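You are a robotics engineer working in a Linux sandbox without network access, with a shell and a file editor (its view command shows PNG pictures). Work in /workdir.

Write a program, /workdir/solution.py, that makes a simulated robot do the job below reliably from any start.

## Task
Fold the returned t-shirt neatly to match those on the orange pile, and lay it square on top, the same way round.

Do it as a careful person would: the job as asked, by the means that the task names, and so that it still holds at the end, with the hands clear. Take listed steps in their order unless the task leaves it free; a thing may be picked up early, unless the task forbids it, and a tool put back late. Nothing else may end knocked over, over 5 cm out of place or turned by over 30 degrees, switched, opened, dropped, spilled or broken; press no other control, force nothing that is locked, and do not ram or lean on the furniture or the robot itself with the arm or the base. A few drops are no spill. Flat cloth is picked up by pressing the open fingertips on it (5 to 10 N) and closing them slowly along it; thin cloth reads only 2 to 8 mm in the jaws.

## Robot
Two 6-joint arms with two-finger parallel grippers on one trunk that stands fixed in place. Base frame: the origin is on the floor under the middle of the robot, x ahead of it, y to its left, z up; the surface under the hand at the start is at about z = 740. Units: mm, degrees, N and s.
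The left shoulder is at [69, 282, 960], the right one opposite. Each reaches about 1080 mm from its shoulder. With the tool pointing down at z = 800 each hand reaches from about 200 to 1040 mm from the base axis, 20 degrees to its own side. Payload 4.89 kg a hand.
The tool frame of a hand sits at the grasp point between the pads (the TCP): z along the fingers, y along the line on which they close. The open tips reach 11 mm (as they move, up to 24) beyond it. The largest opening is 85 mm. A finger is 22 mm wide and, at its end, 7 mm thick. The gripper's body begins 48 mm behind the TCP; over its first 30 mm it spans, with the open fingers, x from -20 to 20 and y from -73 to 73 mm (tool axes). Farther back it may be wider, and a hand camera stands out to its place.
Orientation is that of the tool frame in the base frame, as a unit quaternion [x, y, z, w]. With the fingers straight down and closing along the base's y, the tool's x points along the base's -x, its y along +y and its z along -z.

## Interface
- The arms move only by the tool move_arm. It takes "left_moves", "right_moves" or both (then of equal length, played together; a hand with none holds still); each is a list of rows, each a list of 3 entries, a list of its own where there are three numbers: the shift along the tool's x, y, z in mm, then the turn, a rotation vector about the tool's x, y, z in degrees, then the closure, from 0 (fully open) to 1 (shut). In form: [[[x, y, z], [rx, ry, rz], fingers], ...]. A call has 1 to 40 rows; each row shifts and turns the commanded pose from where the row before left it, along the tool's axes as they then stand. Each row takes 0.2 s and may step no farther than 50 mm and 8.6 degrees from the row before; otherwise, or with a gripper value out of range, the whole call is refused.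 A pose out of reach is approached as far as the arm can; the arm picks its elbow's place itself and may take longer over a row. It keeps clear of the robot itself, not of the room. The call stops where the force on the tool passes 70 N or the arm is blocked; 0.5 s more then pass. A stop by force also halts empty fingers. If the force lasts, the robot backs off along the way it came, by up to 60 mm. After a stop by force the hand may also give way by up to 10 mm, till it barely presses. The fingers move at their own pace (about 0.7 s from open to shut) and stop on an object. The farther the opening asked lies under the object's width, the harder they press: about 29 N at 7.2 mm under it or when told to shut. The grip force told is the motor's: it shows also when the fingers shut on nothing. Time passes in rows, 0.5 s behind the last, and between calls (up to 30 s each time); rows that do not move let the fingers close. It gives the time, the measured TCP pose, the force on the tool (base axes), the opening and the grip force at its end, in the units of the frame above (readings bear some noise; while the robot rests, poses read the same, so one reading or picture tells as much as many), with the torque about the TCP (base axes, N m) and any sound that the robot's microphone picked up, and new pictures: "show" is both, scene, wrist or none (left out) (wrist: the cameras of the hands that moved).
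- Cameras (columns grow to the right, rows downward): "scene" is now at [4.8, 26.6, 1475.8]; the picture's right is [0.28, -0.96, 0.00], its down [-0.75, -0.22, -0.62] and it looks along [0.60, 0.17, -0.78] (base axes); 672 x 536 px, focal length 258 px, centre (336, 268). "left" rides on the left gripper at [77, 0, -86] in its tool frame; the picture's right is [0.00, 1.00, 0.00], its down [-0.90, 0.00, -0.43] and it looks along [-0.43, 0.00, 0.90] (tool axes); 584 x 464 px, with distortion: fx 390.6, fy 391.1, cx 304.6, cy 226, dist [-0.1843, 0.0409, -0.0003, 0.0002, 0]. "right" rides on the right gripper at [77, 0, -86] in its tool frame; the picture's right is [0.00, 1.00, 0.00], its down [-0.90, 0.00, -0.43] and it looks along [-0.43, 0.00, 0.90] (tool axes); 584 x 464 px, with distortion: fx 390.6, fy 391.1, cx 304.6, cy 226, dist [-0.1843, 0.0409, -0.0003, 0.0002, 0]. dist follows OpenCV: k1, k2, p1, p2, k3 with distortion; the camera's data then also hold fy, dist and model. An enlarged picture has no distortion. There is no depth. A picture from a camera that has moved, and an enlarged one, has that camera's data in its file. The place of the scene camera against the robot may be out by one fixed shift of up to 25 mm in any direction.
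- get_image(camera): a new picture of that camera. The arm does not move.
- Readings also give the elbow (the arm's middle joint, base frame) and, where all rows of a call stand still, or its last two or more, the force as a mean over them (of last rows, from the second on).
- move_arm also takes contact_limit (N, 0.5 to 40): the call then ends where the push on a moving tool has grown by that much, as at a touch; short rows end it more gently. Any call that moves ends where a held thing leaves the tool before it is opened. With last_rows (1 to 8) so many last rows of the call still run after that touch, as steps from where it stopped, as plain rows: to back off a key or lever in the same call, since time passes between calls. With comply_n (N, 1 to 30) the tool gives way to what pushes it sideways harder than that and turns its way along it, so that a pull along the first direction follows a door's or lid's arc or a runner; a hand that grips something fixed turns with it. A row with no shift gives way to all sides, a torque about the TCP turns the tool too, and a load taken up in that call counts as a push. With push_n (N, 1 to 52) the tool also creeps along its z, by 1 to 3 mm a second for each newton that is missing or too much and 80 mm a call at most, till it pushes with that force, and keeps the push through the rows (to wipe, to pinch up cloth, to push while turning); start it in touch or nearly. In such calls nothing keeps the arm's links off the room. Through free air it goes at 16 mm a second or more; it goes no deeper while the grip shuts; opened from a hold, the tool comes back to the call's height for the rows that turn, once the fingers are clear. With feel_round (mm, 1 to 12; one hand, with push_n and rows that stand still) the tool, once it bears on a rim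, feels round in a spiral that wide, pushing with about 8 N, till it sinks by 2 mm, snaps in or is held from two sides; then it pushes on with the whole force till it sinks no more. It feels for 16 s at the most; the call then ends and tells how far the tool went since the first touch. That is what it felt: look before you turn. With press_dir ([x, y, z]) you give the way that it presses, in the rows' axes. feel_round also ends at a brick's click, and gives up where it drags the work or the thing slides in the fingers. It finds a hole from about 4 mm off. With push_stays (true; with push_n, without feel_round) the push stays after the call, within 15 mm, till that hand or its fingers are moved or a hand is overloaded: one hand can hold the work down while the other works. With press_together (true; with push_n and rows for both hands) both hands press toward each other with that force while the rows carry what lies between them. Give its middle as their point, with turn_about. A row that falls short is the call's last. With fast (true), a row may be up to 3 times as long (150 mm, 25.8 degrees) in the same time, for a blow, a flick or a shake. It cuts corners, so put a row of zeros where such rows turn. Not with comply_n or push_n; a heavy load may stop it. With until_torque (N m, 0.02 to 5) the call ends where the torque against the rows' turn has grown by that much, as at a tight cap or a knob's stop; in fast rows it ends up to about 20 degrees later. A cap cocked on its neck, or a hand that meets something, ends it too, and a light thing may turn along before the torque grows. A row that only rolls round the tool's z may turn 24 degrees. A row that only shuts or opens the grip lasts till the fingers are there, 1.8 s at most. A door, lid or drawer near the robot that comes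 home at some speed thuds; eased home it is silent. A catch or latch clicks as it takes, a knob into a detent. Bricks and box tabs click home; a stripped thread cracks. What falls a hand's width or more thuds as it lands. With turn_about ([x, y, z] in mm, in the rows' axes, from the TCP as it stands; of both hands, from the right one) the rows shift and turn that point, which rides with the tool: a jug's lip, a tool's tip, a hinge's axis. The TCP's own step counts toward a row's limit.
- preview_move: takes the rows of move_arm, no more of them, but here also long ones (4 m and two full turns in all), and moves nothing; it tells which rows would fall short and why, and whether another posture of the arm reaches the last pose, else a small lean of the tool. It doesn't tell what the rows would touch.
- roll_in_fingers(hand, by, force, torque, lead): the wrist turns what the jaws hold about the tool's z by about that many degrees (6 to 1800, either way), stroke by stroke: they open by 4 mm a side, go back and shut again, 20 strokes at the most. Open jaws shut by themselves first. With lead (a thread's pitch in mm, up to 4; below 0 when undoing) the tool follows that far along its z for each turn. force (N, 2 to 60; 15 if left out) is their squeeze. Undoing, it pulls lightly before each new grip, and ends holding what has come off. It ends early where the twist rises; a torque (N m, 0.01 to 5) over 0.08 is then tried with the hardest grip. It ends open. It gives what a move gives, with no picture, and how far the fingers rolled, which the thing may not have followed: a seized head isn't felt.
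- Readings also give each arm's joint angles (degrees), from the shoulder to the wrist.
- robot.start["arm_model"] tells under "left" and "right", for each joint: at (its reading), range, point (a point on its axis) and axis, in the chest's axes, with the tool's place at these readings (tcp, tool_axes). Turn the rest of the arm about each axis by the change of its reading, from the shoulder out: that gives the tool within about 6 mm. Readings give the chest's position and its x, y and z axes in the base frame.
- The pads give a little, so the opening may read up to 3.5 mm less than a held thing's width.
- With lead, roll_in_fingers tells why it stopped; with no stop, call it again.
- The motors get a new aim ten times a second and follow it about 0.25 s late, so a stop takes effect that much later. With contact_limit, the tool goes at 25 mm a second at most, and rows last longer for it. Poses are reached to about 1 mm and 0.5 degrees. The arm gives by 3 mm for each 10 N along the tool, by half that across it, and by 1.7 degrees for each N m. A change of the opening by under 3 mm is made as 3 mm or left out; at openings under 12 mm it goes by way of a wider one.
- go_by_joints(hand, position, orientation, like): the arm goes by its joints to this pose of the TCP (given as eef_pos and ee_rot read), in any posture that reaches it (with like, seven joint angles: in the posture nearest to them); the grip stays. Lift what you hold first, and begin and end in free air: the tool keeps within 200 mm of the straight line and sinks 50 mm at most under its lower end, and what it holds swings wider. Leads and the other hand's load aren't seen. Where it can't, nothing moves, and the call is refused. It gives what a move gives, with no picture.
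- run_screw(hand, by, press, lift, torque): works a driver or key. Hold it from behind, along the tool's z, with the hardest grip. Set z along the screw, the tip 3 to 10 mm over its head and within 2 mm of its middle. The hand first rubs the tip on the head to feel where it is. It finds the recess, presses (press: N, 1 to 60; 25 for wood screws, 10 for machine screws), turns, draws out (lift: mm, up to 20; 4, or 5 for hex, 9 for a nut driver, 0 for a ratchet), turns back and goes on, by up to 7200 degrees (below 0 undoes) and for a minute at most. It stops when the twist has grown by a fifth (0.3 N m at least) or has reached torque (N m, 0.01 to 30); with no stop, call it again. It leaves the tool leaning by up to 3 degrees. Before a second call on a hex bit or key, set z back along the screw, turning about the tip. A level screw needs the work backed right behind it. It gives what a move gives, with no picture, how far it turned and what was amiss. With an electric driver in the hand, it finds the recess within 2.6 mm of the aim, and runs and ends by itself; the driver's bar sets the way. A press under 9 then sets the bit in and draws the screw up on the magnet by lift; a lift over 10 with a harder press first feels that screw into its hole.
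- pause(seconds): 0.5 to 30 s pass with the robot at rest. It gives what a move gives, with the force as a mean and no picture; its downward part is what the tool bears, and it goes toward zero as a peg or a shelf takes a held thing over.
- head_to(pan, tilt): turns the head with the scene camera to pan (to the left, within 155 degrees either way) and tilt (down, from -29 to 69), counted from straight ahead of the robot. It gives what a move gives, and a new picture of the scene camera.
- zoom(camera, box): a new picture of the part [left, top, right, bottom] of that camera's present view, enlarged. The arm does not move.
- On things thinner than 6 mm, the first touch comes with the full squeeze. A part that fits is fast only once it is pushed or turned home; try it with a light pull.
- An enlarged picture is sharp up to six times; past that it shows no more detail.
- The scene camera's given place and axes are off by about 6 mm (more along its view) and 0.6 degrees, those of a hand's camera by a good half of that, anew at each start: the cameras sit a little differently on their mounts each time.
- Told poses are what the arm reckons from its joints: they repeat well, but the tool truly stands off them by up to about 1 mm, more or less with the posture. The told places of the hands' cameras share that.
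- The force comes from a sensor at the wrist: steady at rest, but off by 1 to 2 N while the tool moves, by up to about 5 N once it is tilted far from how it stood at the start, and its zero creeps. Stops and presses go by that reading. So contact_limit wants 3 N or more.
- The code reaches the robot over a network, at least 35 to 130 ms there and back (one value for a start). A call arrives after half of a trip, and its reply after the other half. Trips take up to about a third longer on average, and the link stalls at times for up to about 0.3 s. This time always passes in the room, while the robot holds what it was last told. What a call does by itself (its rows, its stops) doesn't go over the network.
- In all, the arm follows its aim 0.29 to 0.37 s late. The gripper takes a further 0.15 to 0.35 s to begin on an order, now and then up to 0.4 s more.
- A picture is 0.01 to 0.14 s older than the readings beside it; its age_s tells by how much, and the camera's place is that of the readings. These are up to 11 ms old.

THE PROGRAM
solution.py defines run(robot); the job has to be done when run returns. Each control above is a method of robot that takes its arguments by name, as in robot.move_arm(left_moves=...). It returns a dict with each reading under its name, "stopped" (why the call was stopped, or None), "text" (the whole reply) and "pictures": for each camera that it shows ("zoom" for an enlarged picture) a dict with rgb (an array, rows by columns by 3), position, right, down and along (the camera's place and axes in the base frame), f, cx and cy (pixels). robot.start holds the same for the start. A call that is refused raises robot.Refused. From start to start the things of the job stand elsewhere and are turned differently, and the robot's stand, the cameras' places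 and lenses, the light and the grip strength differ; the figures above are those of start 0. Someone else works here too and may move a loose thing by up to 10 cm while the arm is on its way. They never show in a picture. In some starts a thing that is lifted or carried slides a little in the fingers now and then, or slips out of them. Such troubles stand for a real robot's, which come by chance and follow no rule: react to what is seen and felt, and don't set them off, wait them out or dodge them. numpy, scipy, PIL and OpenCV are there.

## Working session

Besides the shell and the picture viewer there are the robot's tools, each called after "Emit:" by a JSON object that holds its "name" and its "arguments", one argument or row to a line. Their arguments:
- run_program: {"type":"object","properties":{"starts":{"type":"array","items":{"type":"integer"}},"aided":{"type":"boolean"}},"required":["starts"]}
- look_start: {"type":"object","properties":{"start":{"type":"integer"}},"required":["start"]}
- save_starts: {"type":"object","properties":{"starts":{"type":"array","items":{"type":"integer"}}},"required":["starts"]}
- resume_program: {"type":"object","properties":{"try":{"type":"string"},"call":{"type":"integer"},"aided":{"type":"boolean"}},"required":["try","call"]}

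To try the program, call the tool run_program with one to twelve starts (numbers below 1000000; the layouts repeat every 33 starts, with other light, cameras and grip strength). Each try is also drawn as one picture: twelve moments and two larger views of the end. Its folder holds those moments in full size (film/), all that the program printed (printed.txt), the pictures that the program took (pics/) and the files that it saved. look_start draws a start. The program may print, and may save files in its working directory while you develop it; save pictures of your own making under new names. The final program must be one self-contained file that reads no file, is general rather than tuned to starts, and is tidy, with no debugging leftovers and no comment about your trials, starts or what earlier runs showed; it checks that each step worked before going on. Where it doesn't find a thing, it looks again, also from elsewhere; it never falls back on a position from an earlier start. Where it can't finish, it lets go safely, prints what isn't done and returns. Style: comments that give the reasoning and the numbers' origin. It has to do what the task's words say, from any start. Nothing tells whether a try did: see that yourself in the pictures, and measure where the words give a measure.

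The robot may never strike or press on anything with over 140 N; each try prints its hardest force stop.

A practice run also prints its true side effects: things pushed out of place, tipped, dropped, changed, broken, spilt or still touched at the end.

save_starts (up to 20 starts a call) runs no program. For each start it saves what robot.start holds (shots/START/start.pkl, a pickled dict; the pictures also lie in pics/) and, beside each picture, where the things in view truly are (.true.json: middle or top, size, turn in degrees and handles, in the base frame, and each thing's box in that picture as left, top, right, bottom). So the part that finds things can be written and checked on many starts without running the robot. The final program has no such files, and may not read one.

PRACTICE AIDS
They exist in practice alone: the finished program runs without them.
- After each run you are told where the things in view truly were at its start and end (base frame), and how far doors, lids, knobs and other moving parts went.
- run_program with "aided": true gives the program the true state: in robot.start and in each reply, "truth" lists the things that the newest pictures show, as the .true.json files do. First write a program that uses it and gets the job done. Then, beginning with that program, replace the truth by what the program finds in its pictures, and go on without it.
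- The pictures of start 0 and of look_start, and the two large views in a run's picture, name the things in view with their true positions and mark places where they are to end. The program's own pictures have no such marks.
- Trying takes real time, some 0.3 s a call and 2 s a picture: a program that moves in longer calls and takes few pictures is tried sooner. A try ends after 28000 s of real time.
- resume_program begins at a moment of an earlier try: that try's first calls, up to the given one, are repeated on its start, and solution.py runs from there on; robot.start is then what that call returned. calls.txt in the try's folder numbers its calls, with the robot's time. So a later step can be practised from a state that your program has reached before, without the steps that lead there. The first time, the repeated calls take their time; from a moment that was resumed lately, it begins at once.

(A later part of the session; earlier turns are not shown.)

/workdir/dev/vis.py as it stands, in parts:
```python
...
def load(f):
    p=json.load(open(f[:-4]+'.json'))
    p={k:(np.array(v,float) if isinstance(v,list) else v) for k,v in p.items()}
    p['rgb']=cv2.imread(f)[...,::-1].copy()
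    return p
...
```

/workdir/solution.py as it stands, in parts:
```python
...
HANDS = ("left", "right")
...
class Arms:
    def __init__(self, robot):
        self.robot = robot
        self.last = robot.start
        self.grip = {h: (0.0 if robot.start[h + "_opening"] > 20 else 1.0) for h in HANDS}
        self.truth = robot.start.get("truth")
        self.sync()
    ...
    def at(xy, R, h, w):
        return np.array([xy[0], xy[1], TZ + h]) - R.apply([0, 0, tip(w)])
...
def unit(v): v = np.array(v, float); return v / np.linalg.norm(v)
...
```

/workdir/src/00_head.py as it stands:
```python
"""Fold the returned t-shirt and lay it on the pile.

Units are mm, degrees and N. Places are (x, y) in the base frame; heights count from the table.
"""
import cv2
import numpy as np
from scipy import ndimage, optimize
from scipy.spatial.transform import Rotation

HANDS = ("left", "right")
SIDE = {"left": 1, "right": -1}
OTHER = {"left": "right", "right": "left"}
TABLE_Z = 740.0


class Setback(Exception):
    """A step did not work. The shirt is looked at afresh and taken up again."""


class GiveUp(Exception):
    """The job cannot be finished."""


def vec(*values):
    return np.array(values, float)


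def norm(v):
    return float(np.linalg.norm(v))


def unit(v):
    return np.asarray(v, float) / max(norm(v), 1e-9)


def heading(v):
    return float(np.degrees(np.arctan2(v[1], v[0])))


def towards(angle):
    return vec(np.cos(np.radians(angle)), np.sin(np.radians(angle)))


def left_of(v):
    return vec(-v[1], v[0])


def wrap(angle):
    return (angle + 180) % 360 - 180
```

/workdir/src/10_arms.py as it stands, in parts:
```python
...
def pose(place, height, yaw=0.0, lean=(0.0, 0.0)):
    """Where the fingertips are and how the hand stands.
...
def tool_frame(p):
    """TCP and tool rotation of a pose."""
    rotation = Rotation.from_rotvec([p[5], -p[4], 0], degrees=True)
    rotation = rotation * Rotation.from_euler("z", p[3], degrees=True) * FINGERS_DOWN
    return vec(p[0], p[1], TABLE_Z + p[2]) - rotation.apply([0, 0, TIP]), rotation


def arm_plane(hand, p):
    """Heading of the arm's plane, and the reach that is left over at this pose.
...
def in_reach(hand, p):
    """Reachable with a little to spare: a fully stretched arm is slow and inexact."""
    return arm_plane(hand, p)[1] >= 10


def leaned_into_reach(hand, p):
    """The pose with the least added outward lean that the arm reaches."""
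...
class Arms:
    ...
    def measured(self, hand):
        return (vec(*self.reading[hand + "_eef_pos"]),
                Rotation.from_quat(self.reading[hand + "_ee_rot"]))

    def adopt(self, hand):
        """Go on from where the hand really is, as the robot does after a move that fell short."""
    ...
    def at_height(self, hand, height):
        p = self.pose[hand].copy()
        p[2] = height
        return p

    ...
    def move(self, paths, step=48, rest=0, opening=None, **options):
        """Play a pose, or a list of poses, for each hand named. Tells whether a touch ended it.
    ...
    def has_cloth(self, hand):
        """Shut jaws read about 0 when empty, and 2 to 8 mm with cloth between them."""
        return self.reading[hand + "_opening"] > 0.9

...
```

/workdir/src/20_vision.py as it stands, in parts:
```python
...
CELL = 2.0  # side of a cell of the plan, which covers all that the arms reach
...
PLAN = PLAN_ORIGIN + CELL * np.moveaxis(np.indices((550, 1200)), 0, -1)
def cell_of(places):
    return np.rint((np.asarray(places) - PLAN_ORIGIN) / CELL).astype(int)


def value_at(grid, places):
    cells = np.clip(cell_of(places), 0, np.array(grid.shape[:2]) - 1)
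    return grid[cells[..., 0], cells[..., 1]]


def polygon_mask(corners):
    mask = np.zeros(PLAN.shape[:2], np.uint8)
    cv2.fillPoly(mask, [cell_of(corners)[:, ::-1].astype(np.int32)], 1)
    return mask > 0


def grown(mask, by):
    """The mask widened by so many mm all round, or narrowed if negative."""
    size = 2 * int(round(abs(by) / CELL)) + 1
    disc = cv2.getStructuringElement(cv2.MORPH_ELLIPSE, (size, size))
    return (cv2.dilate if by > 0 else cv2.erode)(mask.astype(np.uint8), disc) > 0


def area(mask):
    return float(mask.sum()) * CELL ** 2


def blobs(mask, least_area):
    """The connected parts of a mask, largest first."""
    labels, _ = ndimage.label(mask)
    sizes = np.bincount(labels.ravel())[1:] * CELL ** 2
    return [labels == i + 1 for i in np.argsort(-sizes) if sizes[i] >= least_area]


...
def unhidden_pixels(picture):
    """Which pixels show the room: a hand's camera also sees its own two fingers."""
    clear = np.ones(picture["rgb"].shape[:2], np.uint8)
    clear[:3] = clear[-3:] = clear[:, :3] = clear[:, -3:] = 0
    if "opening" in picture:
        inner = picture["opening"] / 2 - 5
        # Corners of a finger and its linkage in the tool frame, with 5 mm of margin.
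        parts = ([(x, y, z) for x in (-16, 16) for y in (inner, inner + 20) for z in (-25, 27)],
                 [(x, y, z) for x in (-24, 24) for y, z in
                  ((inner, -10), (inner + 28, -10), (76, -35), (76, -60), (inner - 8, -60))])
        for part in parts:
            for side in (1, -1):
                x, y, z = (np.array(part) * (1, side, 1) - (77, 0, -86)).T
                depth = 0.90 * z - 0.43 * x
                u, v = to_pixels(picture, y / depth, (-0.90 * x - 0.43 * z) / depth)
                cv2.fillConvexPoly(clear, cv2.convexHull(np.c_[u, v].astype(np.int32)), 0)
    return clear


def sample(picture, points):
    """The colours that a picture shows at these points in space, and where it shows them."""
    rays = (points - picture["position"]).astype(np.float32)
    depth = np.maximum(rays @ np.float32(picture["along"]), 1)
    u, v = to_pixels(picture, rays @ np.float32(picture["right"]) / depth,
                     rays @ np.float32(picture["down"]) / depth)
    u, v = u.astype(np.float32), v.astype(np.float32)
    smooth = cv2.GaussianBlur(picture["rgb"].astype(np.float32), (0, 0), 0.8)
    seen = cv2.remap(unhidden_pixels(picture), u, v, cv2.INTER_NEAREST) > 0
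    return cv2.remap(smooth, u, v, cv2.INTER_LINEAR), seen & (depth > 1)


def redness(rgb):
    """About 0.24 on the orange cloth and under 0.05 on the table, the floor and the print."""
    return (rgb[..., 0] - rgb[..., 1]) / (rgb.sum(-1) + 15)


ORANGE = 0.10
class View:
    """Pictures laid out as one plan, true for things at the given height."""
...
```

```bash
cd /workdir; cat > dev/t_mask.py <<'E'
import pickle,sys
src=''.join(open(f'src/{f}').read() for f in ('00_head.py','10_arms.py','20_vision.py'))
exec(src)
import time
ims=[]
for s in (1,6,10,12,16,19,23,29):
    d=pickle.load(open(f'shots/{s}/start.pkl','rb'))
    p=d['pictures']['left']; p['opening']=85
    im=p['rgb'][...,::-1].copy()
    m=unhidden_pixels(p)
    cs,_=cv2.findContours(m,cv2.RETR_LIST,cv2.CHAIN_APPROX_NONE); cv2.drawContours(im,cs,-1,(0,255,0),1)
    rgb=cv2.GaussianBlur(p['rgb'].astype('f4'),(0,0),2)
    b=(rgb[...,2]-rgb[...,0])/(rgb.sum(-1)+15)
    bb=cv2.applyColorMap(np.clip((b+0.15)/0.3*255,0,255).astype('u1'),cv2.COLORMAP_TURBO)
    ims.append(cv2.resize(np.hstack([im,bb]),None,fx=0.75,fy=0.75,interpolation=cv2.INTER_AREA))
    t=time.time(); View([p]); print(time.time()-t)
cv2.imwrite('out/a.png',np.vstack([np.hstack(ims[i:i+2]) for i in range(0,8,2)]))
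E
python3 dev/t_mask.py
```

```text
0.9483356475830078
0.29308652877807617
0.2600517272949219
0.24718642234802246
0.3169889450073242
0.3261566162109375
0.2923011779785156
0.6937246322631836
```

View /workdir/out/a.png

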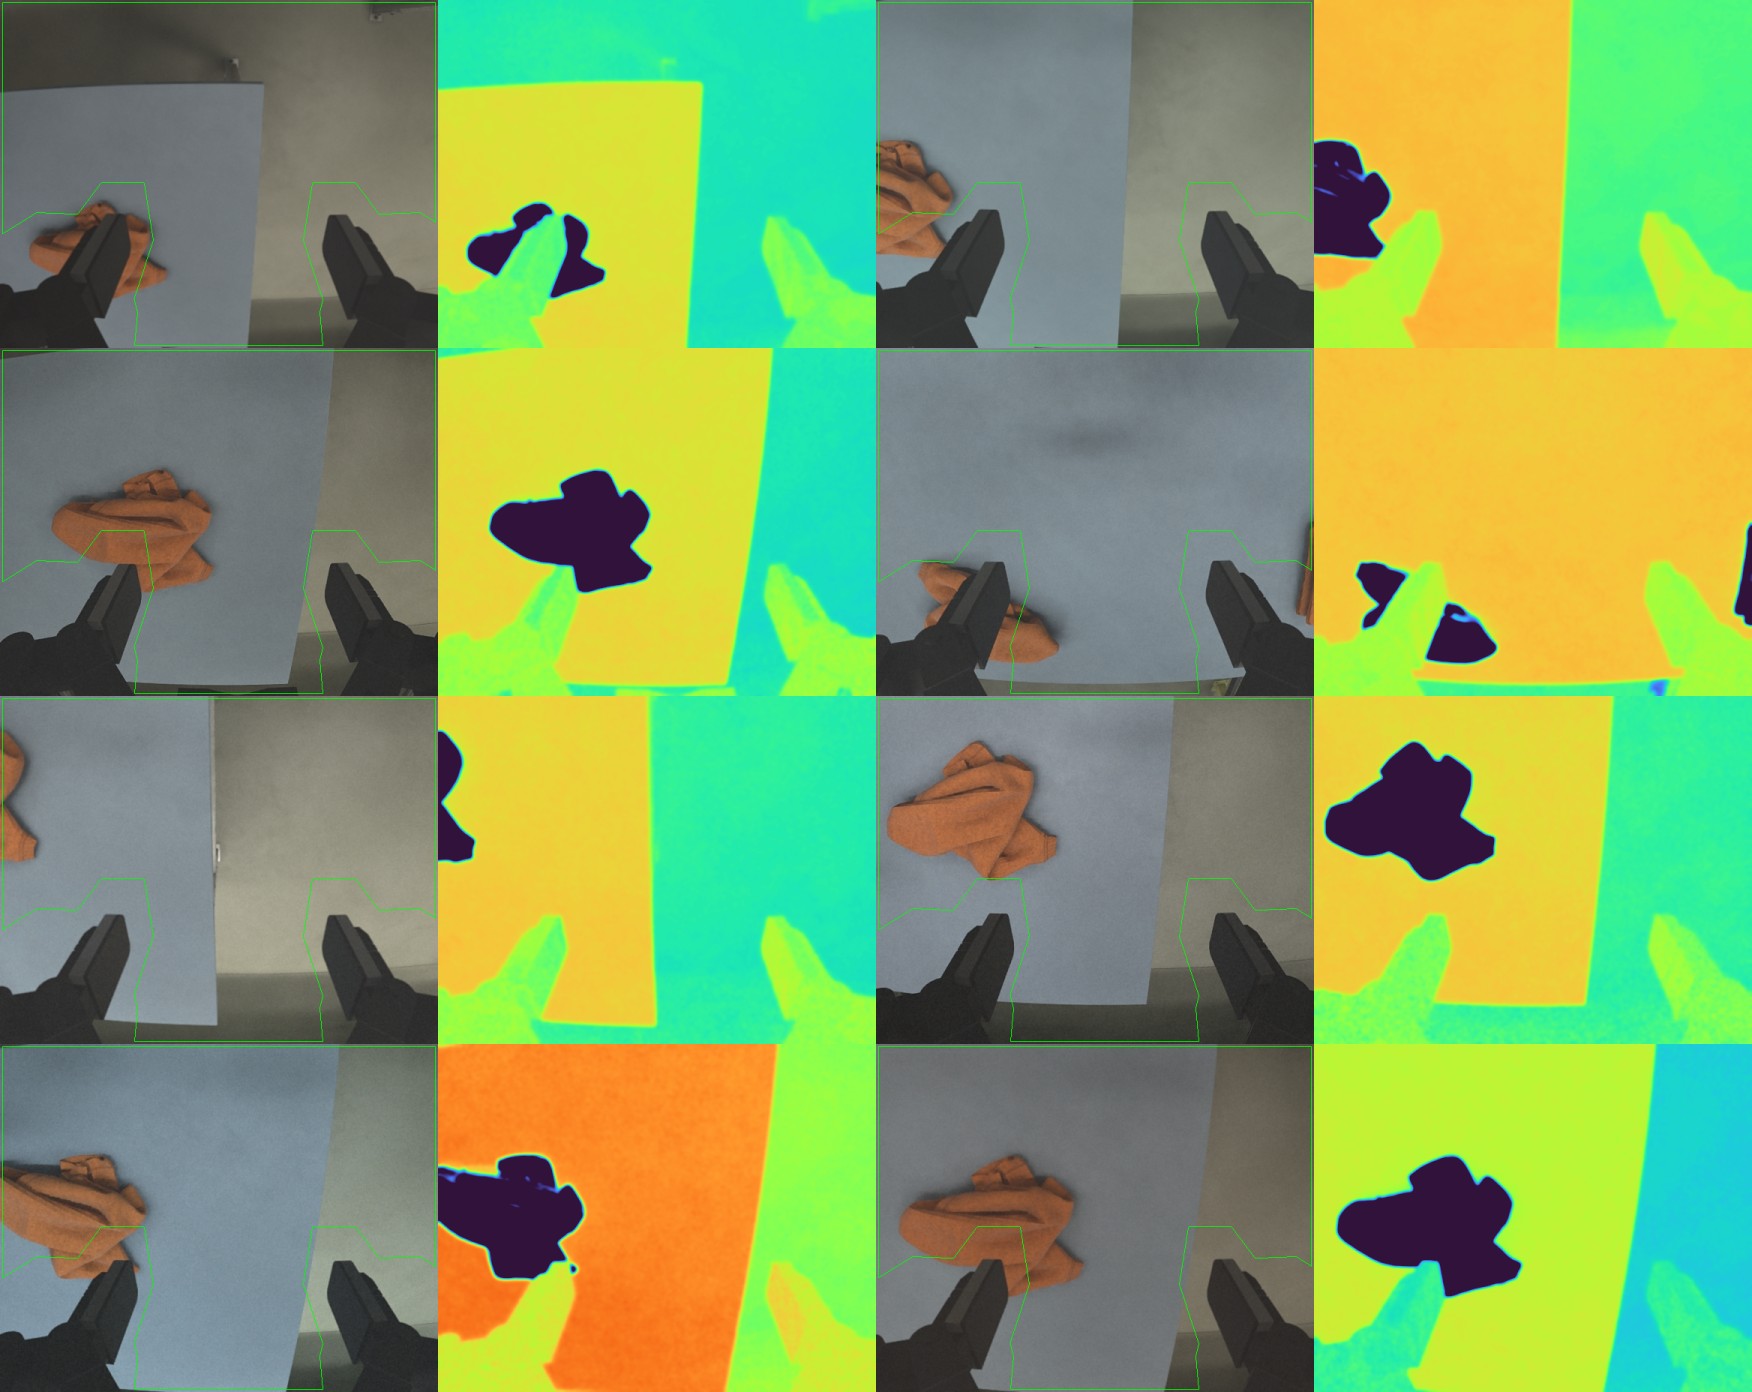

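```bash
cd /workdir; python3 - <<'E'
s=open('src/20_vision.py').read()
a=s.index('        inner = picture["opening"] / 2 - 5'); b=s.index('        for part in parts:')
s=s[:a]+'''        inner = picture["opening"] / 2 - 3
        end = 27 - 13 * (picture["opening"] / 85) ** 2
        # Corners of a finger and of its linkage in the tool frame, with a little margin.
        parts = ([(x, y, z) for x in (-13, 13) for y, z in
                  ((inner, end), (inner + 13, end), (inner + 20, -35), (inner, -35))],
                 [(x, y, z) for x in (-19, 19) for y, z in
                  ((inner + 3, -30), (inner + 36, -30), (76, -60), (inner - 9, -60))])
'''+s[b:]
open('src/20_vision.py','w').write(s)
E
cat > dev/t_mask.py <<'E'
import pickle,sys
src=''.join(open(f'src/{f}').read() for f in ('00_head.py','10_arms.py','20_vision.py'))
exec(src)
sys.path.insert(0,'dev'); from vis import load
ims=[]
for f,w in (('shots/1/pics/000_left.png',85),('shots/23/pics/000_right.png',85),('runs/011_start0/pics/104_left.png',45),('runs/010_start0/pics/063_right.png',45),('runs/012_start0/pics/125_right.png',8),('runs/005_start0/pics/006_left.png',3)):
    try: p=load(f)
    except Exception as e: print(e); continue
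    p['opening']=w
    im=p['rgb'][...,::-1].copy()
    m=unhidden_pixels(p)
    cs,_=cv2.findContours(m,cv2.RETR_LIST,cv2.CHAIN_APPROX_NONE); cv2.drawContours(im,cs,-1,(0,255,0),1)
    ims.append(cv2.resize(im,None,fx=0.75,fy=0.75,interpolation=cv2.INTER_AREA))
while len(ims)%3: ims.append(ims[0]*0)
cv2.imwrite('out/a.png',np.vstack([np.hstack(ims[i:i+3]) for i in range(0,len(ims),3)]))
E
ls shots/1/pics; python3 dev/t_mask.py
```

```text
000_left.json
000_left.png
000_left.true.json
000_right.json
000_right.png
000_right.true.json
000_scene.json
000_scene.png
000_scene.true.json
```

View /workdir/out/a.png

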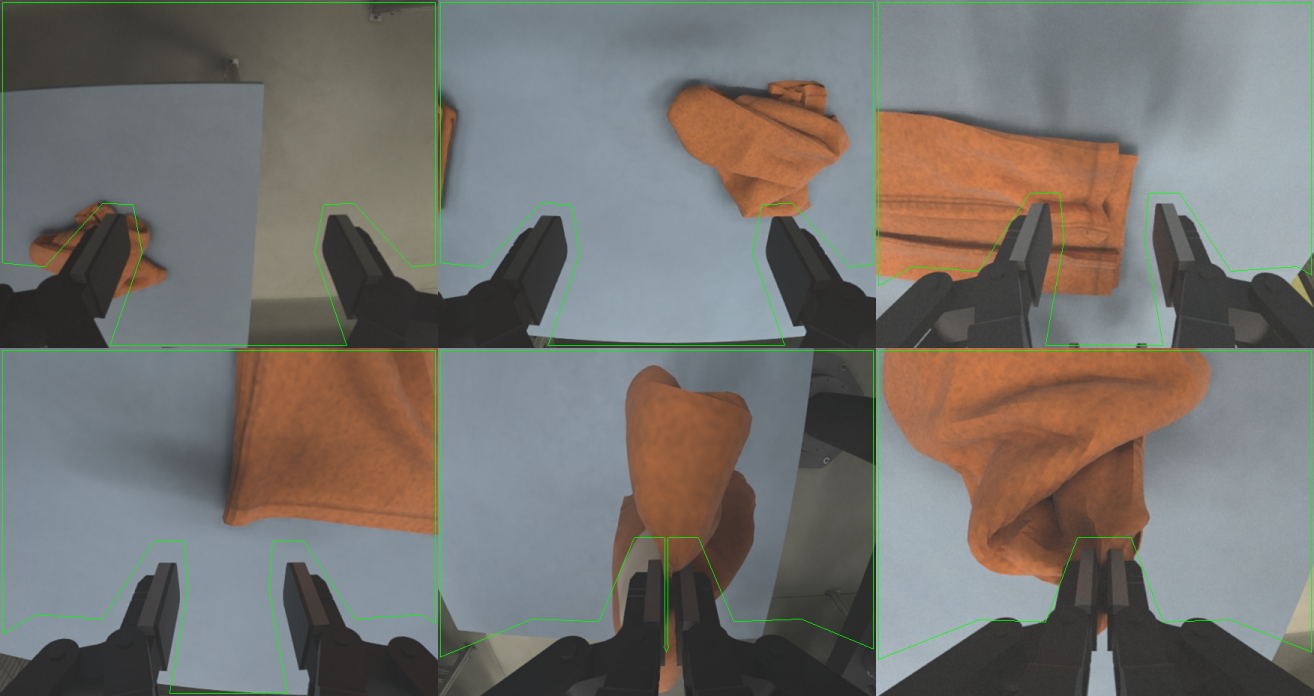

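```bash
cd /workdir; cat >> src/20_vision.py <<'E'

def blueness(rgb):
    """Even all over the table, shadows included, and some 0.08 lower on the floor."""
    return (rgb[..., 2] - rgb[..., 0]) / (rgb.sum(-1) + 15)


class Box:
    """The rectangle that folded cloth fills. Its axis points to the collar end."""

    def __init__(self, mask, collar_side):
        points = PLAN[mask]
        angle = cv2.minAreaRect(points.astype(np.float32))[2]
        self.axis = max((towards(angle + turn) for turn in (0, 90, 180, 270)),
                        key=lambda axis: axis @ collar_side)
        for _ in range(3):
            # The long sides give the direction; the ends, with their round corners, are left out.
            along, across = points @ self.axis, points @ left_of(self.axis)
            foot, head = np.percentile(along, (0.5, 99.5))
            stations = np.linspace(foot + 25, head - 45, 12)
            slices = [across[abs(along - station) < 5] for station in stations]
            if min(map(len, slices)) == 0:
                raise Setback("the cloth has no even outline")
            sides = np.array([(cut.min(), cut.max()) for cut in slices])
            self.centre = self.axis * (foot + head) / 2 + left_of(self.axis) * sides.mean()
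            slope = np.polyfit(stations, sides.mean(1), 1)[0]
            self.axis = unit(self.axis + slope * left_of(self.axis))
        self.length = head - foot + CELL
        self.width = float(np.median(sides[:, 1] - sides[:, 0])) + CELL
        self.fill = area(mask) / (self.length * self.width)

    def point(self, along, across=0.0):
        return self.centre + along * self.axis + across * left_of(self.axis)

    def corners(self):
        return np.array([self.point(a * self.length / 2, b * self.width / 2)
                         for a, b in ((1, 1), (1, -1), (-1, -1), (-1, 1))])

E
cat > src/30_shirt.py <<'E'

# ---------------------------------------------------------------- the shirt

# Half the outline of the shirt lying flat, as (across from the middle, down from the neck):
# neck, neck point, shoulder, the sleeve's two tips, armpit, hem corner.
HALF_OUTLINE = vec((0, 10), (57, 0), (141, 62), (244, 148), (200, 188), (160, 181), (155, 435))
OUTLINE = np.vstack([HALF_OUTLINE, HALF_OUTLINE[:0:-1] * (-1, 1)])
SHIRT_LENGTH = 435.0
CUFFS = vec((225, 165), (-225, 165))
HEM_CORNERS = vec((155, 435), (-155, 435))


class Draped:
    """The shirt as it lies after being dragged by two points: doubled along the line between them.

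    Every line across the shirt is tried as that fold, and the one whose outline best covers
    the cloth seen is kept. It tells where the cuffs and the hem corners have come to lie.
    """
    STEP = 6.0
    ALONG, DEEP = 60, 80  # cells to either side of the middle, and behind the fold

    def __init__(self, cloth, ends, behind):
        self.origin = (ends[0] + ends[1]) / 2
        self.axes = np.array([unit(ends[1] - ends[0]), behind])
        cells = np.moveaxis(np.indices((2 * self.ALONG, self.DEEP)), 0, -1)
        seen = value_at(cloth, self.origin + (cells - (self.ALONG, 0)) * self.STEP @ self.axes)
        if not seen.any():
            raise Setback("the shirt is not where it was laid")
        middle = np.nonzero(seen)[0].mean()
        span = norm(ends[1] - ends[0])
        best = -np.inf
        for angle in range(0, 180, 3):
            for offset in range(-120, 121, 8):
                halves = self.halves(angle, offset)
                chord = np.nonzero(halves[0][:, 0] | halves[1][:, 0])[0]
                if len(chord) == 0:
                    continue
                model = halves[0] | halves[1]
                shift = int(round(middle - np.nonzero(model)[0].mean()))
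                model = np.roll(model, shift, 0)
                match = (model & seen).sum() / (model | seen).sum()
                # The fold ran from hand to hand, and each held about 10 mm inside an edge.
                score = match - abs(np.ptp(chord) * self.STEP - span - 20) / 1500
                if score > best:
                    best, self.match, self.fold, self.shift = score, match, (angle, offset), shift

    def about_fold(self, points, angle, offset):
        """Points of the flat shirt in cells along the fold and to either side of it."""
        axes = np.array([towards(angle), left_of(towards(angle))])
        return ((points - (0, 240)) @ axes.T - (0, offset)) / self.STEP

    def halves(self, angle, offset):
        flat = np.zeros((2 * self.ALONG, 2 * self.DEEP), np.uint8)
        corners = self.about_fold(OUTLINE, angle, offset) + (self.ALONG, self.DEEP)
        cv2.fillPoly(flat, [np.rint(corners[:, ::-1]).astype(np.int32)], 1)
        return flat[:, self.DEEP:] > 0, flat[:, self.DEEP:0:-1] > 0

    def places(self, points):
        along, deep = self.about_fold(points, *self.fold).T
        return self.origin + np.c_[along + self.shift, abs(deep)] * self.STEP @ self.axes

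    def lie_free(self, points):
        """Whether the shirt's other half lies neither on nor under any of these points."""
        halves = self.halves(*self.fold)
        for along, deep in self.about_fold(points, *self.fold):
            other = halves[int(deep > 0)]
            if abs(deep) * self.STEP > 40 and other[int(along + self.ALONG), int(abs(deep))]:
                return False
        return True


def extreme(cloth, near, direction, radius):
    """The end of the cloth in a direction, within a radius of a place."""
    points = PLAN[cloth]
    points = points[np.linalg.norm(points - near, axis=1) < radius]
    if len(points) < 20:
        raise Setback("no cloth where an end of the shirt should be")
    reach = points @ direction
    return points[reach > reach.max() - 4].mean(0)

E
cat > src/40_job.py <<'E'

# ---------------------------------------------------------------- hands on cloth

JAWS = 46.0  # opening for a pinch: about 25 mm of cloth under the jaws gives a firm hold


def pinch_pose(hand, place, closing, usual_yaw=0.0):
    """The hand on the table with its jaws closing along a direction, or None if out of reach.

    Both fingertips must touch, so it may lean only about the closing line, and by 30 degrees
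    at most, which keeps the camera off the table.
    """
    plane = arm_plane(hand, pose(place, 0))[0]
    yaws = [heading(closing) + turn for turn in (-270, -90, 90, 270)]
    yaw = min((y for y in yaws if abs(y - plane) < 150), key=lambda y: abs(y - usual_yaw))
    for angle in sorted(range(-30, 31, 2), key=abs):
        p = pose(place, 0, yaw, angle * left_of(closing))
        if in_reach(hand, p):
            return p
    return None


def raised(p, by):
    return p + (0, 0, by, 0, 0, 0)


def shifted(p, by):
    return p + (by[0], by[1], 0, 0, 0, 0)


class Workplace:
    """The table, the pile and the free room beside it, and the ways to look and to pinch there."""

    def __init__(self, robot):
        self.robot = robot
        self.arms = Arms(robot)
        self.table_blue = {}
        self.pile = None

    # Looking

    def picture(self, hand):
        picture = dict(self.robot.get_image(camera=hand)["pictures"][hand])
        picture["opening"] = self.arms.reading[hand + "_opening"]
        return picture

    def look(self, centre, hands=HANDS, height=3.0):
        """With the cameras outward, each hand sees 740 by 370 mm on its side of the centre."""
        self.arms.move({hand: pose(centre + (0, 190 * SIDE[hand]), 400, -90 * SIDE[hand])
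                        for hand in hands}, opening=85.0)
        return View([self.picture(hand) for hand in hands], height)

    def look_down(self, hand, place, yaw):
        """A picture from straight above a place; leaning 13 degrees centres the unhidden view."""
        camera_side = -towards(yaw)
        self.arms.move({hand: pose(place - 52 * camera_side, 370, yaw, 13 * camera_side)},
                       opening=85.0)
        return self.picture(hand)

    def shirt_in(self, view):
        """The cloth in a view that is not the pile."""
        free = grown(grown(view.cloth & self.over_table & ~self.pile_room, -4), 4)
        found = blobs(free, 8000)
        if not found:
            raise Setback("the shirt is not in view")
        return view.cloth & grown(found[0], 10)

    def find_roughly(self):
        """Where the head camera sees the orange thing nearest to the robot's middle."""
        picture = self.robot.start["pictures"]["scene"]
        for pan in (0, 40, -40, None):
            places = [PLAN[blob].mean(0) for blob in blobs(View([picture], 25).cloth, 12000)]
            if places:
                return min(places, key=lambda place: abs(place[1]))
            if pan is not None:
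                picture = self.robot.head_to(pan=pan, tilt=48)["pictures"]["scene"]
        raise GiveUp("no shirt is in view")

    def table_in(self, hand, picture):
        """What a picture shows at all, and what of it is the table or lies on it."""
        view = View([picture], 0)
        blue = cv2.GaussianBlur(blueness(view.rgb), (0, 0), 1.0)
        around_cloth = grown(view.cloth, 50) & ~grown(view.cloth, 20) & view.seen
        if hand not in self.table_blue and around_cloth.any():
            self.table_blue[hand] = np.median(blue[around_cloth])
        table = blue > self.table_blue.get(hand, np.inf) - 0.04
        return view.seen, view.seen & (table | grown(view.cloth, 15))

    def survey(self):
        """Find the table's edges and the pile, and choose the place to work at."""
        heap = self.find_roughly()
        pictures = self.look(np.clip(heap, (520, -250), (760, 250))).pictures
        seen, table = np.any([self.table_in(*pair) for pair in zip(HANDS, pictures)], axis=0)
        for hand in (*HANDS * 4, None):
            top = PLAN[max(blobs(grown(grown(table, -8), 8), 1e4), key=area, default=table)]
            (self.near, right), (self.far, left) = np.percentile(top, (0.2, 99.8), axis=0)
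            self.ends = {"left": left, "right": right}
            if hand is None:
                break
            # Each hand follows the table to its end, and stays well inside what is known of it.
            side, middle = SIDE[hand], min(self.near + 380, 760)
            beyond = [(x, self.ends[hand] + 25 * side) for x in np.arange(-250, 251, 10) + middle]
            if value_at(seen & ~table, beyond).sum() < 10:
                self.arms.move({hand: pose((middle, self.ends[hand] - 130 * side), 400, 0,
                                           (-8, 14 * side))})
                pictures.append(self.picture(hand))
                more_seen, more_table = self.table_in(hand, pictures[-1])
                seen, table = seen | more_seen, table | more_table
        self.over_table = polygon_mask([(self.near - 60, left + 60), (self.far + 60, left + 60),
                                        (self.far + 60, right - 60), (self.near - 60, right - 60)])

        things = blobs(View(pictures, 30).cloth & self.over_table, 15000)
        log_survey(self, pictures, table)  #DBG
        if len(things) < 2:
            raise GiveUp("the pile and the returned shirt were not both found")
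        # Of the two, the pile is the one that better fills a rectangle.
        heap, pile = (PLAN[thing] for thing in sorted(things[:2], key=lambda thing: area(thing) / (
            np.prod(cv2.minAreaRect(PLAN[thing].astype(np.float32))[1]))))
        self.carrier = "left" if pile[:, 1].mean() > heap[:, 1].mean() else "right"
        self.measure_pile(pile.mean(0))

        # Both arms reach best straight ahead; the spread shirt needs 265 mm to either side.
        room = dict(self.ends)
        room[self.carrier] = min(self.pile.corners()[:, 1] * SIDE[self.carrier]) * SIDE[self.carrier]
        self.room = room["right"] + 20, room["left"] - 20
        half = min(265, np.ptp(self.room) / 2)
        self.middle = float(np.clip(0, self.room[0] + half, self.room[1] - half))
        self.front = max(self.near, 390.0)  # nearer than this the arms are cramped
        self.centre = vec(min(self.front + 250, 760), self.middle)
        self.robot.head_to(pan=heading(self.centre), tilt=42)
        return heap.mean(0)

    def measure_pile(self, place):
        """Two pictures from above: the print's shift between them gives the pile's height."""
        hand = self.carrier
        yaw = -90 * SIDE[hand]
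        guess = 40.0
        pictures, prints = [], []
        for shift in (-70, 70):
            picture = self.look_down(hand, place + (shift, -30 * SIDE[hand]), yaw)
            view = View([picture], guess)
            top = self.blob_at(view.cloth, place)
            if area(top & ~view.orange) < 1500:
                raise Setback("the print on the pile is not in view")
            pictures.append(picture)
            prints.append(PLAN[top & ~view.orange].mean(0))
        baseline = pictures[1]["position"][:2] - pictures[0]["position"][:2]
        parallax = (prints[0] - prints[1]) @ unit(baseline)
        drop = pictures[0]["position"][2] - TABLE_Z - guess
        self.pile_height = guess + drop * parallax / (norm(baseline) + parallax)
        view = View(pictures, self.pile_height - 4)
        top = self.blob_at(view.cloth, place)
        # The print is on the chest, at the end away from the collar.
        self.pile = Box(top, PLAN[top].mean(0) - PLAN[top & ~view.orange].mean(0))
        self.pile_room = grown(polygon_mask(self.pile.corners()), 22)
        log_pile(self, view)  #DBG

    @staticmethod
    def blob_at(mask, place):
        found = blobs(mask, 10000)
        if not found:
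            raise Setback("the cloth is not in view")
        return min(found, key=lambda blob: norm(PLAN[blob].mean(0) - place))

    # Pinching

    def pinch(self, grips, view, thickness=12.0):
        """Pinch the cloth; grips give each hand's pose and the direction into the cloth.

        The fingertips press on it and shut. A hand that comes up empty tries farther in.
        """
        arms = self.arms
        if any(p is None for p, _ in grips.values()):
            raise Setback("a part of the shirt is out of reach")
        arms.move({hand: raised(p, thickness + 60) for hand, (p, _) in grips.items()}, opening=JAWS)
        self.check_unmoved(view, grips)
        for farther in (0, 8, 16):
            spots = {hand: shifted(p, farther * inward) for hand, (p, inward) in grips.items()
                     if hand not in arms.holding}
            arms.move({hand: raised(p, thickness + 4) for hand, p in spots.items()}, opening=JAWS)
            for hand, p in spots.items():
                if not arms.move({hand: raised(p, -8)}, step=5, contact_limit=5):
                    raise Setback("the fingers met no table")
            # The touch leaves about 3 N; 1 mm more makes the 5 to 10 N that rucks the cloth up.
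            arms.move({hand: raised(arms.pose[hand], -1) for hand in spots}, rest=4, opening=0.0)
            arms.holding |= {hand for hand in spots if arms.has_cloth(hand)}
            if arms.holding >= set(grips):
                return
            arms.move({hand: raised(arms.pose[hand], 15) for hand in spots
                       if hand not in arms.holding})
        raise Setback("the cloth could not be pinched")

    def check_unmoved(self, view, grips):
        """Someone may have moved the cloth while the hands were on their way."""
        hand = next(iter(grips))
        now = View([self.picture(hand)], 6)
        around = np.linalg.norm(PLAN - grips[hand][0][:2], axis=-1) < 90
        around &= now.seen & view.seen
        gone = around & grown(view.orange, -25) & ~now.cloth
        come = around & now.orange & ~grown(view.cloth, 40)
        log_moved(self, area(gone), area(come), area(around))  #DBG
        if area(gone) + area(come) > 900:
            raise Setback("the shirt has been moved")

    def release(self, hands):
        """Open, and draw the fingers back along their own line so that they drag nothing."""
        arms = self.arms
        arms.move({hand: arms.pose[hand] for hand in hands}, rest=1, opening=36.0)
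        arms.move({hand: arms.pose[hand] - np.append(
            tool_frame(arms.pose[hand])[1].apply([0, 0, 80]), (0, 0, 0)) for hand in hands}, step=30)

    def stand_aside(self, hand):
        return pose((self.front + 130, self.middle + 430 * SIDE[hand]), 330, -90 * SIDE[hand])

    def put_down(self):
        """After a setback: lay whatever is held on the table and free both hands."""
        arms = self.arms
        held = [hand for hand in sorted(arms.holding) if arms.has_cloth(hand)]
        arms.holding.clear()
        for hand in HANDS:
            if hand not in held:
                arms.move({hand: arms.pose[hand]}, rest=1, opening=85.0)
                arms.move({hand: [arms.at_height(hand, max(arms.pose[hand][2], 180)),
                                  self.stand_aside(hand)]})
        if held:
            apart = 120 * (len(held) - 1)
            spots = {hand: self.centre + (0, apart * SIDE[hand]) for hand in held}
            arms.move({hand: [arms.at_height(hand, max(arms.pose[hand][2], 200)),
                              pose(spot, 200), pose(spot + (60, 0), 70)]
                       for hand, spot in spots.items()})
            self.release(held)


# ---------------------------------------------------------------- spreading the shirt out

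class Spreading:
    """From a heap to a shirt flat on its face.

    The lowest point of a hanging shirt is a cuff or a hem corner, so taking it by that point
    twice gives two opposite ends. Stretched between them and dragged onto the table it lies
    smooth, doubled once, with both cuffs free. The same by the cuffs frees the hem corners,
    and by the hem corners it hangs open and can be laid flat.
    """

    def __init__(self, place):
        self.place = place
        self.arms = place.arms
        self.random = np.random.default_rng(0)

    def take_anywhere(self, near):
        """Pinch an outlying part of the heap; chance picks among them so that retries differ."""
        place = self.place
        view = place.look(np.clip(near, (520, place.middle - 200), (760, place.middle + 200)),
                          height=15)
        cloth = place.shirt_in(view)
        middle = PLAN[cloth].mean(0)
        rim = PLAN[grown(cloth, -14) & ~grown(cloth, -18) & ~grown(place.pile_room, 40)]
        rim = rim[(rim[:, 0] > place.near + 35) & (rim[:, 1] > place.ends["right"] + 35)
                  & (rim[:, 1] < place.ends["left"] - 35)]
        merit = np.linalg.norm(rim - middle, axis=1) + self.random.uniform(0, 25, len(rim))
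        for spot in rim[np.argsort(-merit)]:
            hand = "left" if spot[1] > place.middle else "right"
            inward = unit(middle - spot)
            p = pinch_pose(hand, spot, inward)
            if p is not None:
                log_view(place, view, "heap", [spot])  #DBG
                self.arms.move({OTHER[hand]: place.stand_aside(OTHER[hand])})
                place.pinch({hand: (p, inward)}, view, thickness=70)
                return hand
        raise Setback("no part of the shirt can be reached")

    def trail(self, hand):
        """Let the shirt hang from one hand, then lay it out as a rope with its lowest point last.

        Returns the view, that point and the direction from it into the cloth.
        """
        place, arms, side = self.place, self.arms, SIDE[hand]
        start = vec(place.front + 120, place.middle - 170 * side)
        end = vec(start[0] + 270, np.clip(place.middle + 290 * side, *place.room) - 20 * side)
        # No two points of the shirt are over 500 mm apart, so from 535 mm it hangs free.
        arms.move({hand: [arms.at_height(hand, 140), pose(start, 535)],
                   OTHER[hand]: place.stand_aside(OTHER[hand])}, rest=2)
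        log_state(place, "hang")  #DBG
        arms.move({hand: pose(end, 90)}, step=40)
        view = place.look(place.centre - (60, 0), [OTHER[hand]], height=6)
        cloth = place.shirt_in(view)
        tail = extreme(cloth, start, unit(start - end), 450)
        points = PLAN[cloth]
        inward = unit(points[np.linalg.norm(points - tail, axis=1) < 60].mean(0) - tail)
        log_view(place, view, "tail", [tail, tail + 30 * inward, end])  #DBG
        return view, tail, inward

    def take_opposite_ends(self, near):
        place, arms = self.place, self.arms
        holder = self.take_anywhere(near)
        for turn in range(4):
            view, tail, inward = self.trail(holder)
            # Opposite ends are 490 mm apart, of which some 70 go into the rise to the hand.
            opposite = turn > 0 and norm(tail - arms.place(holder)) > 370
            print("tail gap", turn, round(norm(tail - arms.place(holder))))  #DBG
            if not opposite:
                arms.move({holder: arms.at_height(holder, 40)})
                place.release([holder])
                arms.move({holder: place.stand_aside(holder)})
            holder = OTHER[holder]
            place.pinch({holder: (pinch_pose(holder, tail + 8 * inward, inward), inward)},
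                        view, thickness=30)
            if opposite:
                return
        raise Setback("no two opposite ends were found")

    def pair(self, x, span, height):
        return {hand: pose((x, self.place.middle + span / 2 * SIDE[hand]), height)
                for hand in HANDS}

    def lift_and_stretch(self, x, height, slack, longest):
        """Lift with both hands and draw them apart till the cloth is taut. Returns the span."""
        arms = self.arms
        slack = min(slack, norm(arms.place("left") - arms.place("right")))
        arms.move({hand: [arms.at_height(hand, 110), p]
                   for hand, p in self.pair(x, max(slack, 230), height).items()}, rest=1)
        arms.move(self.pair(x, longest, height), step=5, contact_limit=3)
        span = norm(arms.place("left") - arms.place("right"))
        print("span", round(span))  #DBG
        log_state(self.place, "stretched")  #DBG
        return span

    def drag_down(self, x_from, x_to, span, height):
        """Lower the hanging shirt while moving on, so that the table draws it smooth."""
        low = x_from + 0.85 * (x_to - x_from)
        stages = self.pair(x_from, span, height), self.pair(low, span, 55), self.pair(x_to, span, 10)
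        self.arms.move({hand: stages[0][hand] for hand in HANDS}, rest=1)
        self.arms.move({hand: [stage[hand] for stage in stages[1:]] for hand in HANDS}, step=40)
        ends = [self.arms.place(hand) for hand in HANDS]
        self.place.release(HANDS)
        return ends

    def lay_doubled(self):
        """Lay the shirt down by the two far-apart points held, and work out how it lies."""
        place = self.place
        x = place.front + 20
        # Held by opposite ends it hangs 300 mm deep.
        span = self.lift_and_stretch(x, 335, 380, 540)
        ends = self.drag_down(x, x + 390, span - 15, 335)
        view = place.look(place.centre)
        cloth = place.shirt_in(view)
        draped = Draped(cloth, ends, vec(-1, 0))
        log_draped(place, view, draped, ends)  #DBG
        if draped.match < 0.7:
            raise Setback("the shirt did not come to lie smooth")
        return view, cloth, draped

    def take_cuffs(self, view, cloth, draped):
        middle = PLAN[cloth].mean(0)
        grips = {}
        for hand, guess in zip(HANDS, sorted(draped.places(CUFFS), key=lambda p: -p[1])):
            inward = unit(middle - guess)
            spot = extreme(cloth, guess, -inward, 55) + 12 * inward
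            grips[hand] = pinch_pose(hand, spot, inward), inward
        log_view(self.place, view, "cuffs", [p[:2] for p, _ in grips.values() if p is not None])  #DBG
        self.place.pinch(grips, view, thickness=25)

    def take_hem(self, view, cloth, guesses):
        """Pinch across each side seam, just above the hem."""
        guesses = sorted(guesses, key=lambda p: -p[1])
        across = unit(guesses[0] - guesses[1])
        up = left_of(across) * np.sign(left_of(across) @ (PLAN[cloth].mean(0) - guesses[0]))
        grips = {}
        for hand, guess in zip(HANDS, guesses):
            inward = -SIDE[hand] * across
            corner = extreme(cloth, guess, -unit(inward + up), 70)
            grips[hand] = pinch_pose(hand, corner + 5 * inward + 16 * up, inward), inward
        log_view(self.place, view, "hem", [p[:2] for p, _ in grips.values() if p is not None])  #DBG
        self.place.pinch(grips, view, thickness=15)

    def print_faces_robot(self):
        """Whether the head camera sees the print on the shirt that hangs between the hands."""
        p = (self.arms.pose["left"] + self.arms.pose["right"]) / 2
        down, across = np.meshgrid(np.arange(0, 480, CELL), np.arange(-220, 220, CELL))
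        points = np.dstack([0 * down + p[0], across + p[1], TABLE_Z + p[2] - down])
        picture = self.place.robot.get_image(camera="scene")["pictures"]["scene"]
        orange = redness(sample(picture, points)[0]) > ORANGE
        print("print area", area(ndimage.binary_fill_holes(orange) & ~orange))  #DBG
        return area(ndimage.binary_fill_holes(orange) & ~orange) > 1500

    def lay_by_hem(self):
        """The side that faces away from the drag ends on top, and that must be the back."""
        place = self.place
        height = SHIRT_LENGTH + 15
        span = self.lift_and_stretch(place.front + 130, height, 255, 330)
        if self.print_faces_robot():
            hem = place.front + 45
            self.drag_down(hem + 490, hem, span - 10, height)
        else:
            # Beyond x = 945 the hem could not be pinched again.
            hem = min(place.front + 35 + SHIRT_LENGTH, 945)
            self.drag_down(max(hem - 500, 370), hem, span - 10, height)

    def spread(self, near):
        self.take_opposite_ends(near)
        for _ in range(3):
            view, cloth, draped = self.lay_doubled()
            hem = draped.places(HEM_CORNERS)
            if draped.lie_free(HEM_CORNERS) and norm(hem[0] - hem[1]) > 280:
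                self.take_hem(view, cloth, hem)
                return self.lay_by_hem()
            self.take_cuffs(view, cloth, draped)
        raise Setback("the hem corners did not come free")

E
cat > src/80_run.py <<'E'

def run(robot):
    dev_begin(robot)  #DBG
    place = Workplace(robot)
    near = place.survey()
    spreading = Spreading(place)
    for attempt in range(2):
        try:
            spreading.spread(near)
            log_view(place, place.look(place.centre), "flat", [])  #DBG
            break
        except Setback as setback:
            print("SETBACK", setback)
            place.put_down()
            near = place.centre
E
cat > src/90_dev.py <<'E'

# ---- dev only
import time as _time, pickle as _pickle
DEV = {"n": 0, "t0": _time.time()}
def dev_begin(robot):
    DEV["t0"] = _time.time()
def _truth(place):
    T = place.arms.reading.get("truth") or DEV.get("truth") or []
    return T
def log_call(arms, frames, stop):
    r = arms.reading
    line = "t=%.1f real=%.0f " % (r["time"], _time.time() - DEV["t0"])
    for h in frames:
        line += "%s %s miss %.1f F%s open %.1f gf %.0f | " % (h[0], np.round(arms.pose[h]).astype(int).tolist(), norm(arms.measured(h)[0] - arms.aim[h][0]), r[h + "_wrist_force"], r[h + "_opening"], r[h + "_grasp_force"])
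    extra = [l for l in r["text"].splitlines() if "reach" in l or "short" in l or "sound" in l.lower()]
    with open("calls_log.txt", "a") as f: f.write(line + str(stop or "") + " ".join(extra) + "\n")
    if stop and "as much as was asked" not in stop: print("STOP t=%.1f" % r["time"], stop)
    if any("reach" in l or "short" in l for l in extra): print("SHORT t=%.1f" % r["time"], extra)
def _draw(view, name, marks=(), polys=(), box=(330, 1130, -450, 450)):
    im = np.clip(view.rgb[..., ::-1], 0, 255).astype(np.uint8).copy()
    for poly, c in polys: cv2.polylines(im, [cell_of(poly)[:, ::-1].astype(np.int32)], True, c, 1)
    for m in marks: cv2.circle(im, tuple(int(v) for v in cell_of(m)[::-1]), 3, (0, 255, 0), 1)
    a, b = cell_of([box[0], box[2]]), cell_of([box[1], box[3]])
    im = im[max(a[0], 0):b[0], max(a[1], 0):b[1]][::-1, ::-1].copy()
    DEV["n"] += 1
    cv2.imwrite("v%02d_%s.jpg" % (DEV["n"], name), im, [cv2.IMWRITE_JPEG_QUALITY, 92])
def _box(place): return (place.centre[0] - 350, place.centre[0] + 350, place.middle - 380, place.middle + 380)
def _shirt_truth(place):
    try:
        T = place.robot.get_image(camera="scene").get("truth") if place.robot.start.get("truth") is not None else None
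    except Exception: T = None
    for t in T or []:
        if t["name"].startswith("returned"): return t
def log_view(place, view, name, marks, polys=()):
    _draw(view, name, marks, polys, _box(place))
    with open("v%02d_%s.pkl" % (DEV["n"], name), "wb") as f: _pickle.dump(dict(pictures=view.pictures, marks=marks, centre=place.centre), f)
def log_state(place, name):
    t = _shirt_truth(place)
    if t: print(name, "t=%.0f" % place.arms.reading["time"], [[int(v) for v in p] for p in t["own_corners"]], [int(v) for v in t["neck"]], t["lies_open"], t["top_z"])
def log_survey(place, pictures, table):
    print("table near %.0f far %.0f ends %.0f %.0f, %d pictures" % (place.near, place.far, place.ends["left"], place.ends["right"], len(pictures)))
    _draw(View(pictures, 0), "survey", polys=[([(place.near, place.ends["left"]), (place.far, place.ends["left"]), (place.far, place.ends["right"]), (place.near, place.ends["right"])], (0, 255, 0))], box=(150, 1250, -1200, 1200))
def log_pile(place, view):
    b = place.pile
    T = [(t["centre"], t["yaw"] + 90) for t in (place.robot.get_image(camera=place.carrier).get("truth") or []) if t["name"].startswith("folded")] if place.robot.start.get("truth") is not None else ""
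    print("pile", np.round(b.centre), "dir %.1f size %.0f x %.0f h %.1f" % (heading(b.axis), b.length, b.width, place.pile_height), T)
    _draw(view, "pile", polys=[(b.corners(), (0, 255, 0))], box=(b.centre[0] - 200, b.centre[0] + 200, b.centre[1] - 200, b.centre[1] + 200))
def log_moved(place, gone, come, around):
    with open("calls_log.txt", "a") as f: f.write("moved? gone %.0f come %.0f of %.0f\n" % (gone, come, around))
def log_draped(place, view, d, ends):
    print("draped match %.2f fold %s free hem %s" % (d.match, d.fold, d.lie_free(HEM_CORNERS)))
    dense = np.vstack([np.linspace(a, b, 12) for a, b in zip(OUTLINE, np.roll(OUTLINE, -1, 0))])
    log_view(place, view, "draped", ends, [(d.places(dense), (255, 255, 0))])
    log_state(place, "draped")
E
cat > build.sh <<'E'
#!/bin/bash
# build.sh [final]
cd /workdir
if [ "$1" = final ]; then cat src/[0-8]*.py | grep -v '#DBG' > solution.py; else cat src/*.py > solution.py; fi
python3 -c "import ast;ast.parse(open('solution.py').read())" && wc -l solution.py
E
chmod +x build.sh; ./build.sh; python3 -m pyflakes solution.py 2>/dev/null | head
```

```text
934 solution.py
```

```bash
cd /workdir; wc -l src/*; cat > dev/t1.py <<'E'
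import pickle,sys,time
exec(open('solution.py').read())
sys.path.insert(0,'dev'); from vis import load
p=load('runs/007_start0/pics/038_left.png'); p['opening']=85
v=View([p]); cl=blobs(v.cloth,8000)[0]
t=time.time(); d=Draped(cl,[vec(450,200),vec(450,-270)],vec(1,0)); print(time.time()-t,d.match,d.fold,d.lie_free(HEM_CORNERS),d.places(CUFFS))
ps=[load(f'runs/011_start0/pics/103_{h}.png') for h in HANDS]
for p in ps:p['opening']=85
v=View(ps); b=Box(blobs(v.cloth,8000)[0],vec(-1,0)); print(vars(b))
class R:
    start=pickle.load(open('shots/0/start.pkl','rb'))
    def move_arm(s,**k):
        print({a:(len(b) if isinstance(b,list) else b) for a,b in k.items()})
        r=dict(s.start)
        for h in HANDS: r[h+'_eef_pos']=A.aim[h][0].tolist(); r[h+'_ee_rot']=A.aim[h][1].as_quat().tolist()
        return r
log_call=lambda *a:None
A=Arms(R()); print(A.pose)
t=time.time()
A.move({'left':[pose((600,0),140),pose((650,-170),535)],'right':pose((520,-430),330,90)}); print(time.time()-t, leaned_into_reach('left',A.pose['left']))
A.adopt('left'); A.adopt('right'); print(A.pose)
print(pinch_pose('left',vec(965,150),vec(0,-1)),pinch_pose('left',vec(945,65),vec(1,0)), leaned_into_reach('left',pose((1065,140),450)))
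E
python3 dev/t1.py
```

```text
   50 src/00_head.py
  177 src/10_arms.py
  149 src/20_vision.py
   80 src/30_shirt.py
  409 src/40_job.py
   15 src/80_run.py
   54 src/90_dev.py
  934 total
0.5108380317687988 0.8188 (132, -16) False [[ 551.02279026  165.29024834]
 [ 683.39238121 -135.81852452]]
{'axis': array([-0.99698082,  0.07764815]), 'centre': array([654.16200921, -14.91990231]), 'length': np.float64(435.4058480814004), 'width': 179.17690163748352, 'fill': np.float64(0.9700739516080195)}
{'left': array([ 5.16100000e+02,  3.14100000e+02,  3.13400000e+02, -1.24344979e-14,
        0.00000000e+00,  0.00000000e+00]), 'right': array([ 5.51344000e+02, -1.00956000e+02,  3.38800088e+02,  1.42108547e-14,
        1.14591483e-01,  1.14591483e-01])}
{'left_moves': 21, 'right_moves': 21}
0.09043645858764648 [ 650.         -170.          535.            0.           20.27477323
  -14.62646815]
{'left': array([ 6.50000000e+02, -1.70000000e+02,  5.35000000e+02,  1.42108547e-14,
        2.02747732e+01, -1.46264681e+01]), 'right': array([ 520., -430.,  330.,   90.,    0.,    0.])}
[965. 150.   0.   0.   8.   0.] [945.  65.   0. -90.   0. -28.] [1065.          140.          450.            0.           59.38247081
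   -8.58616102]
```

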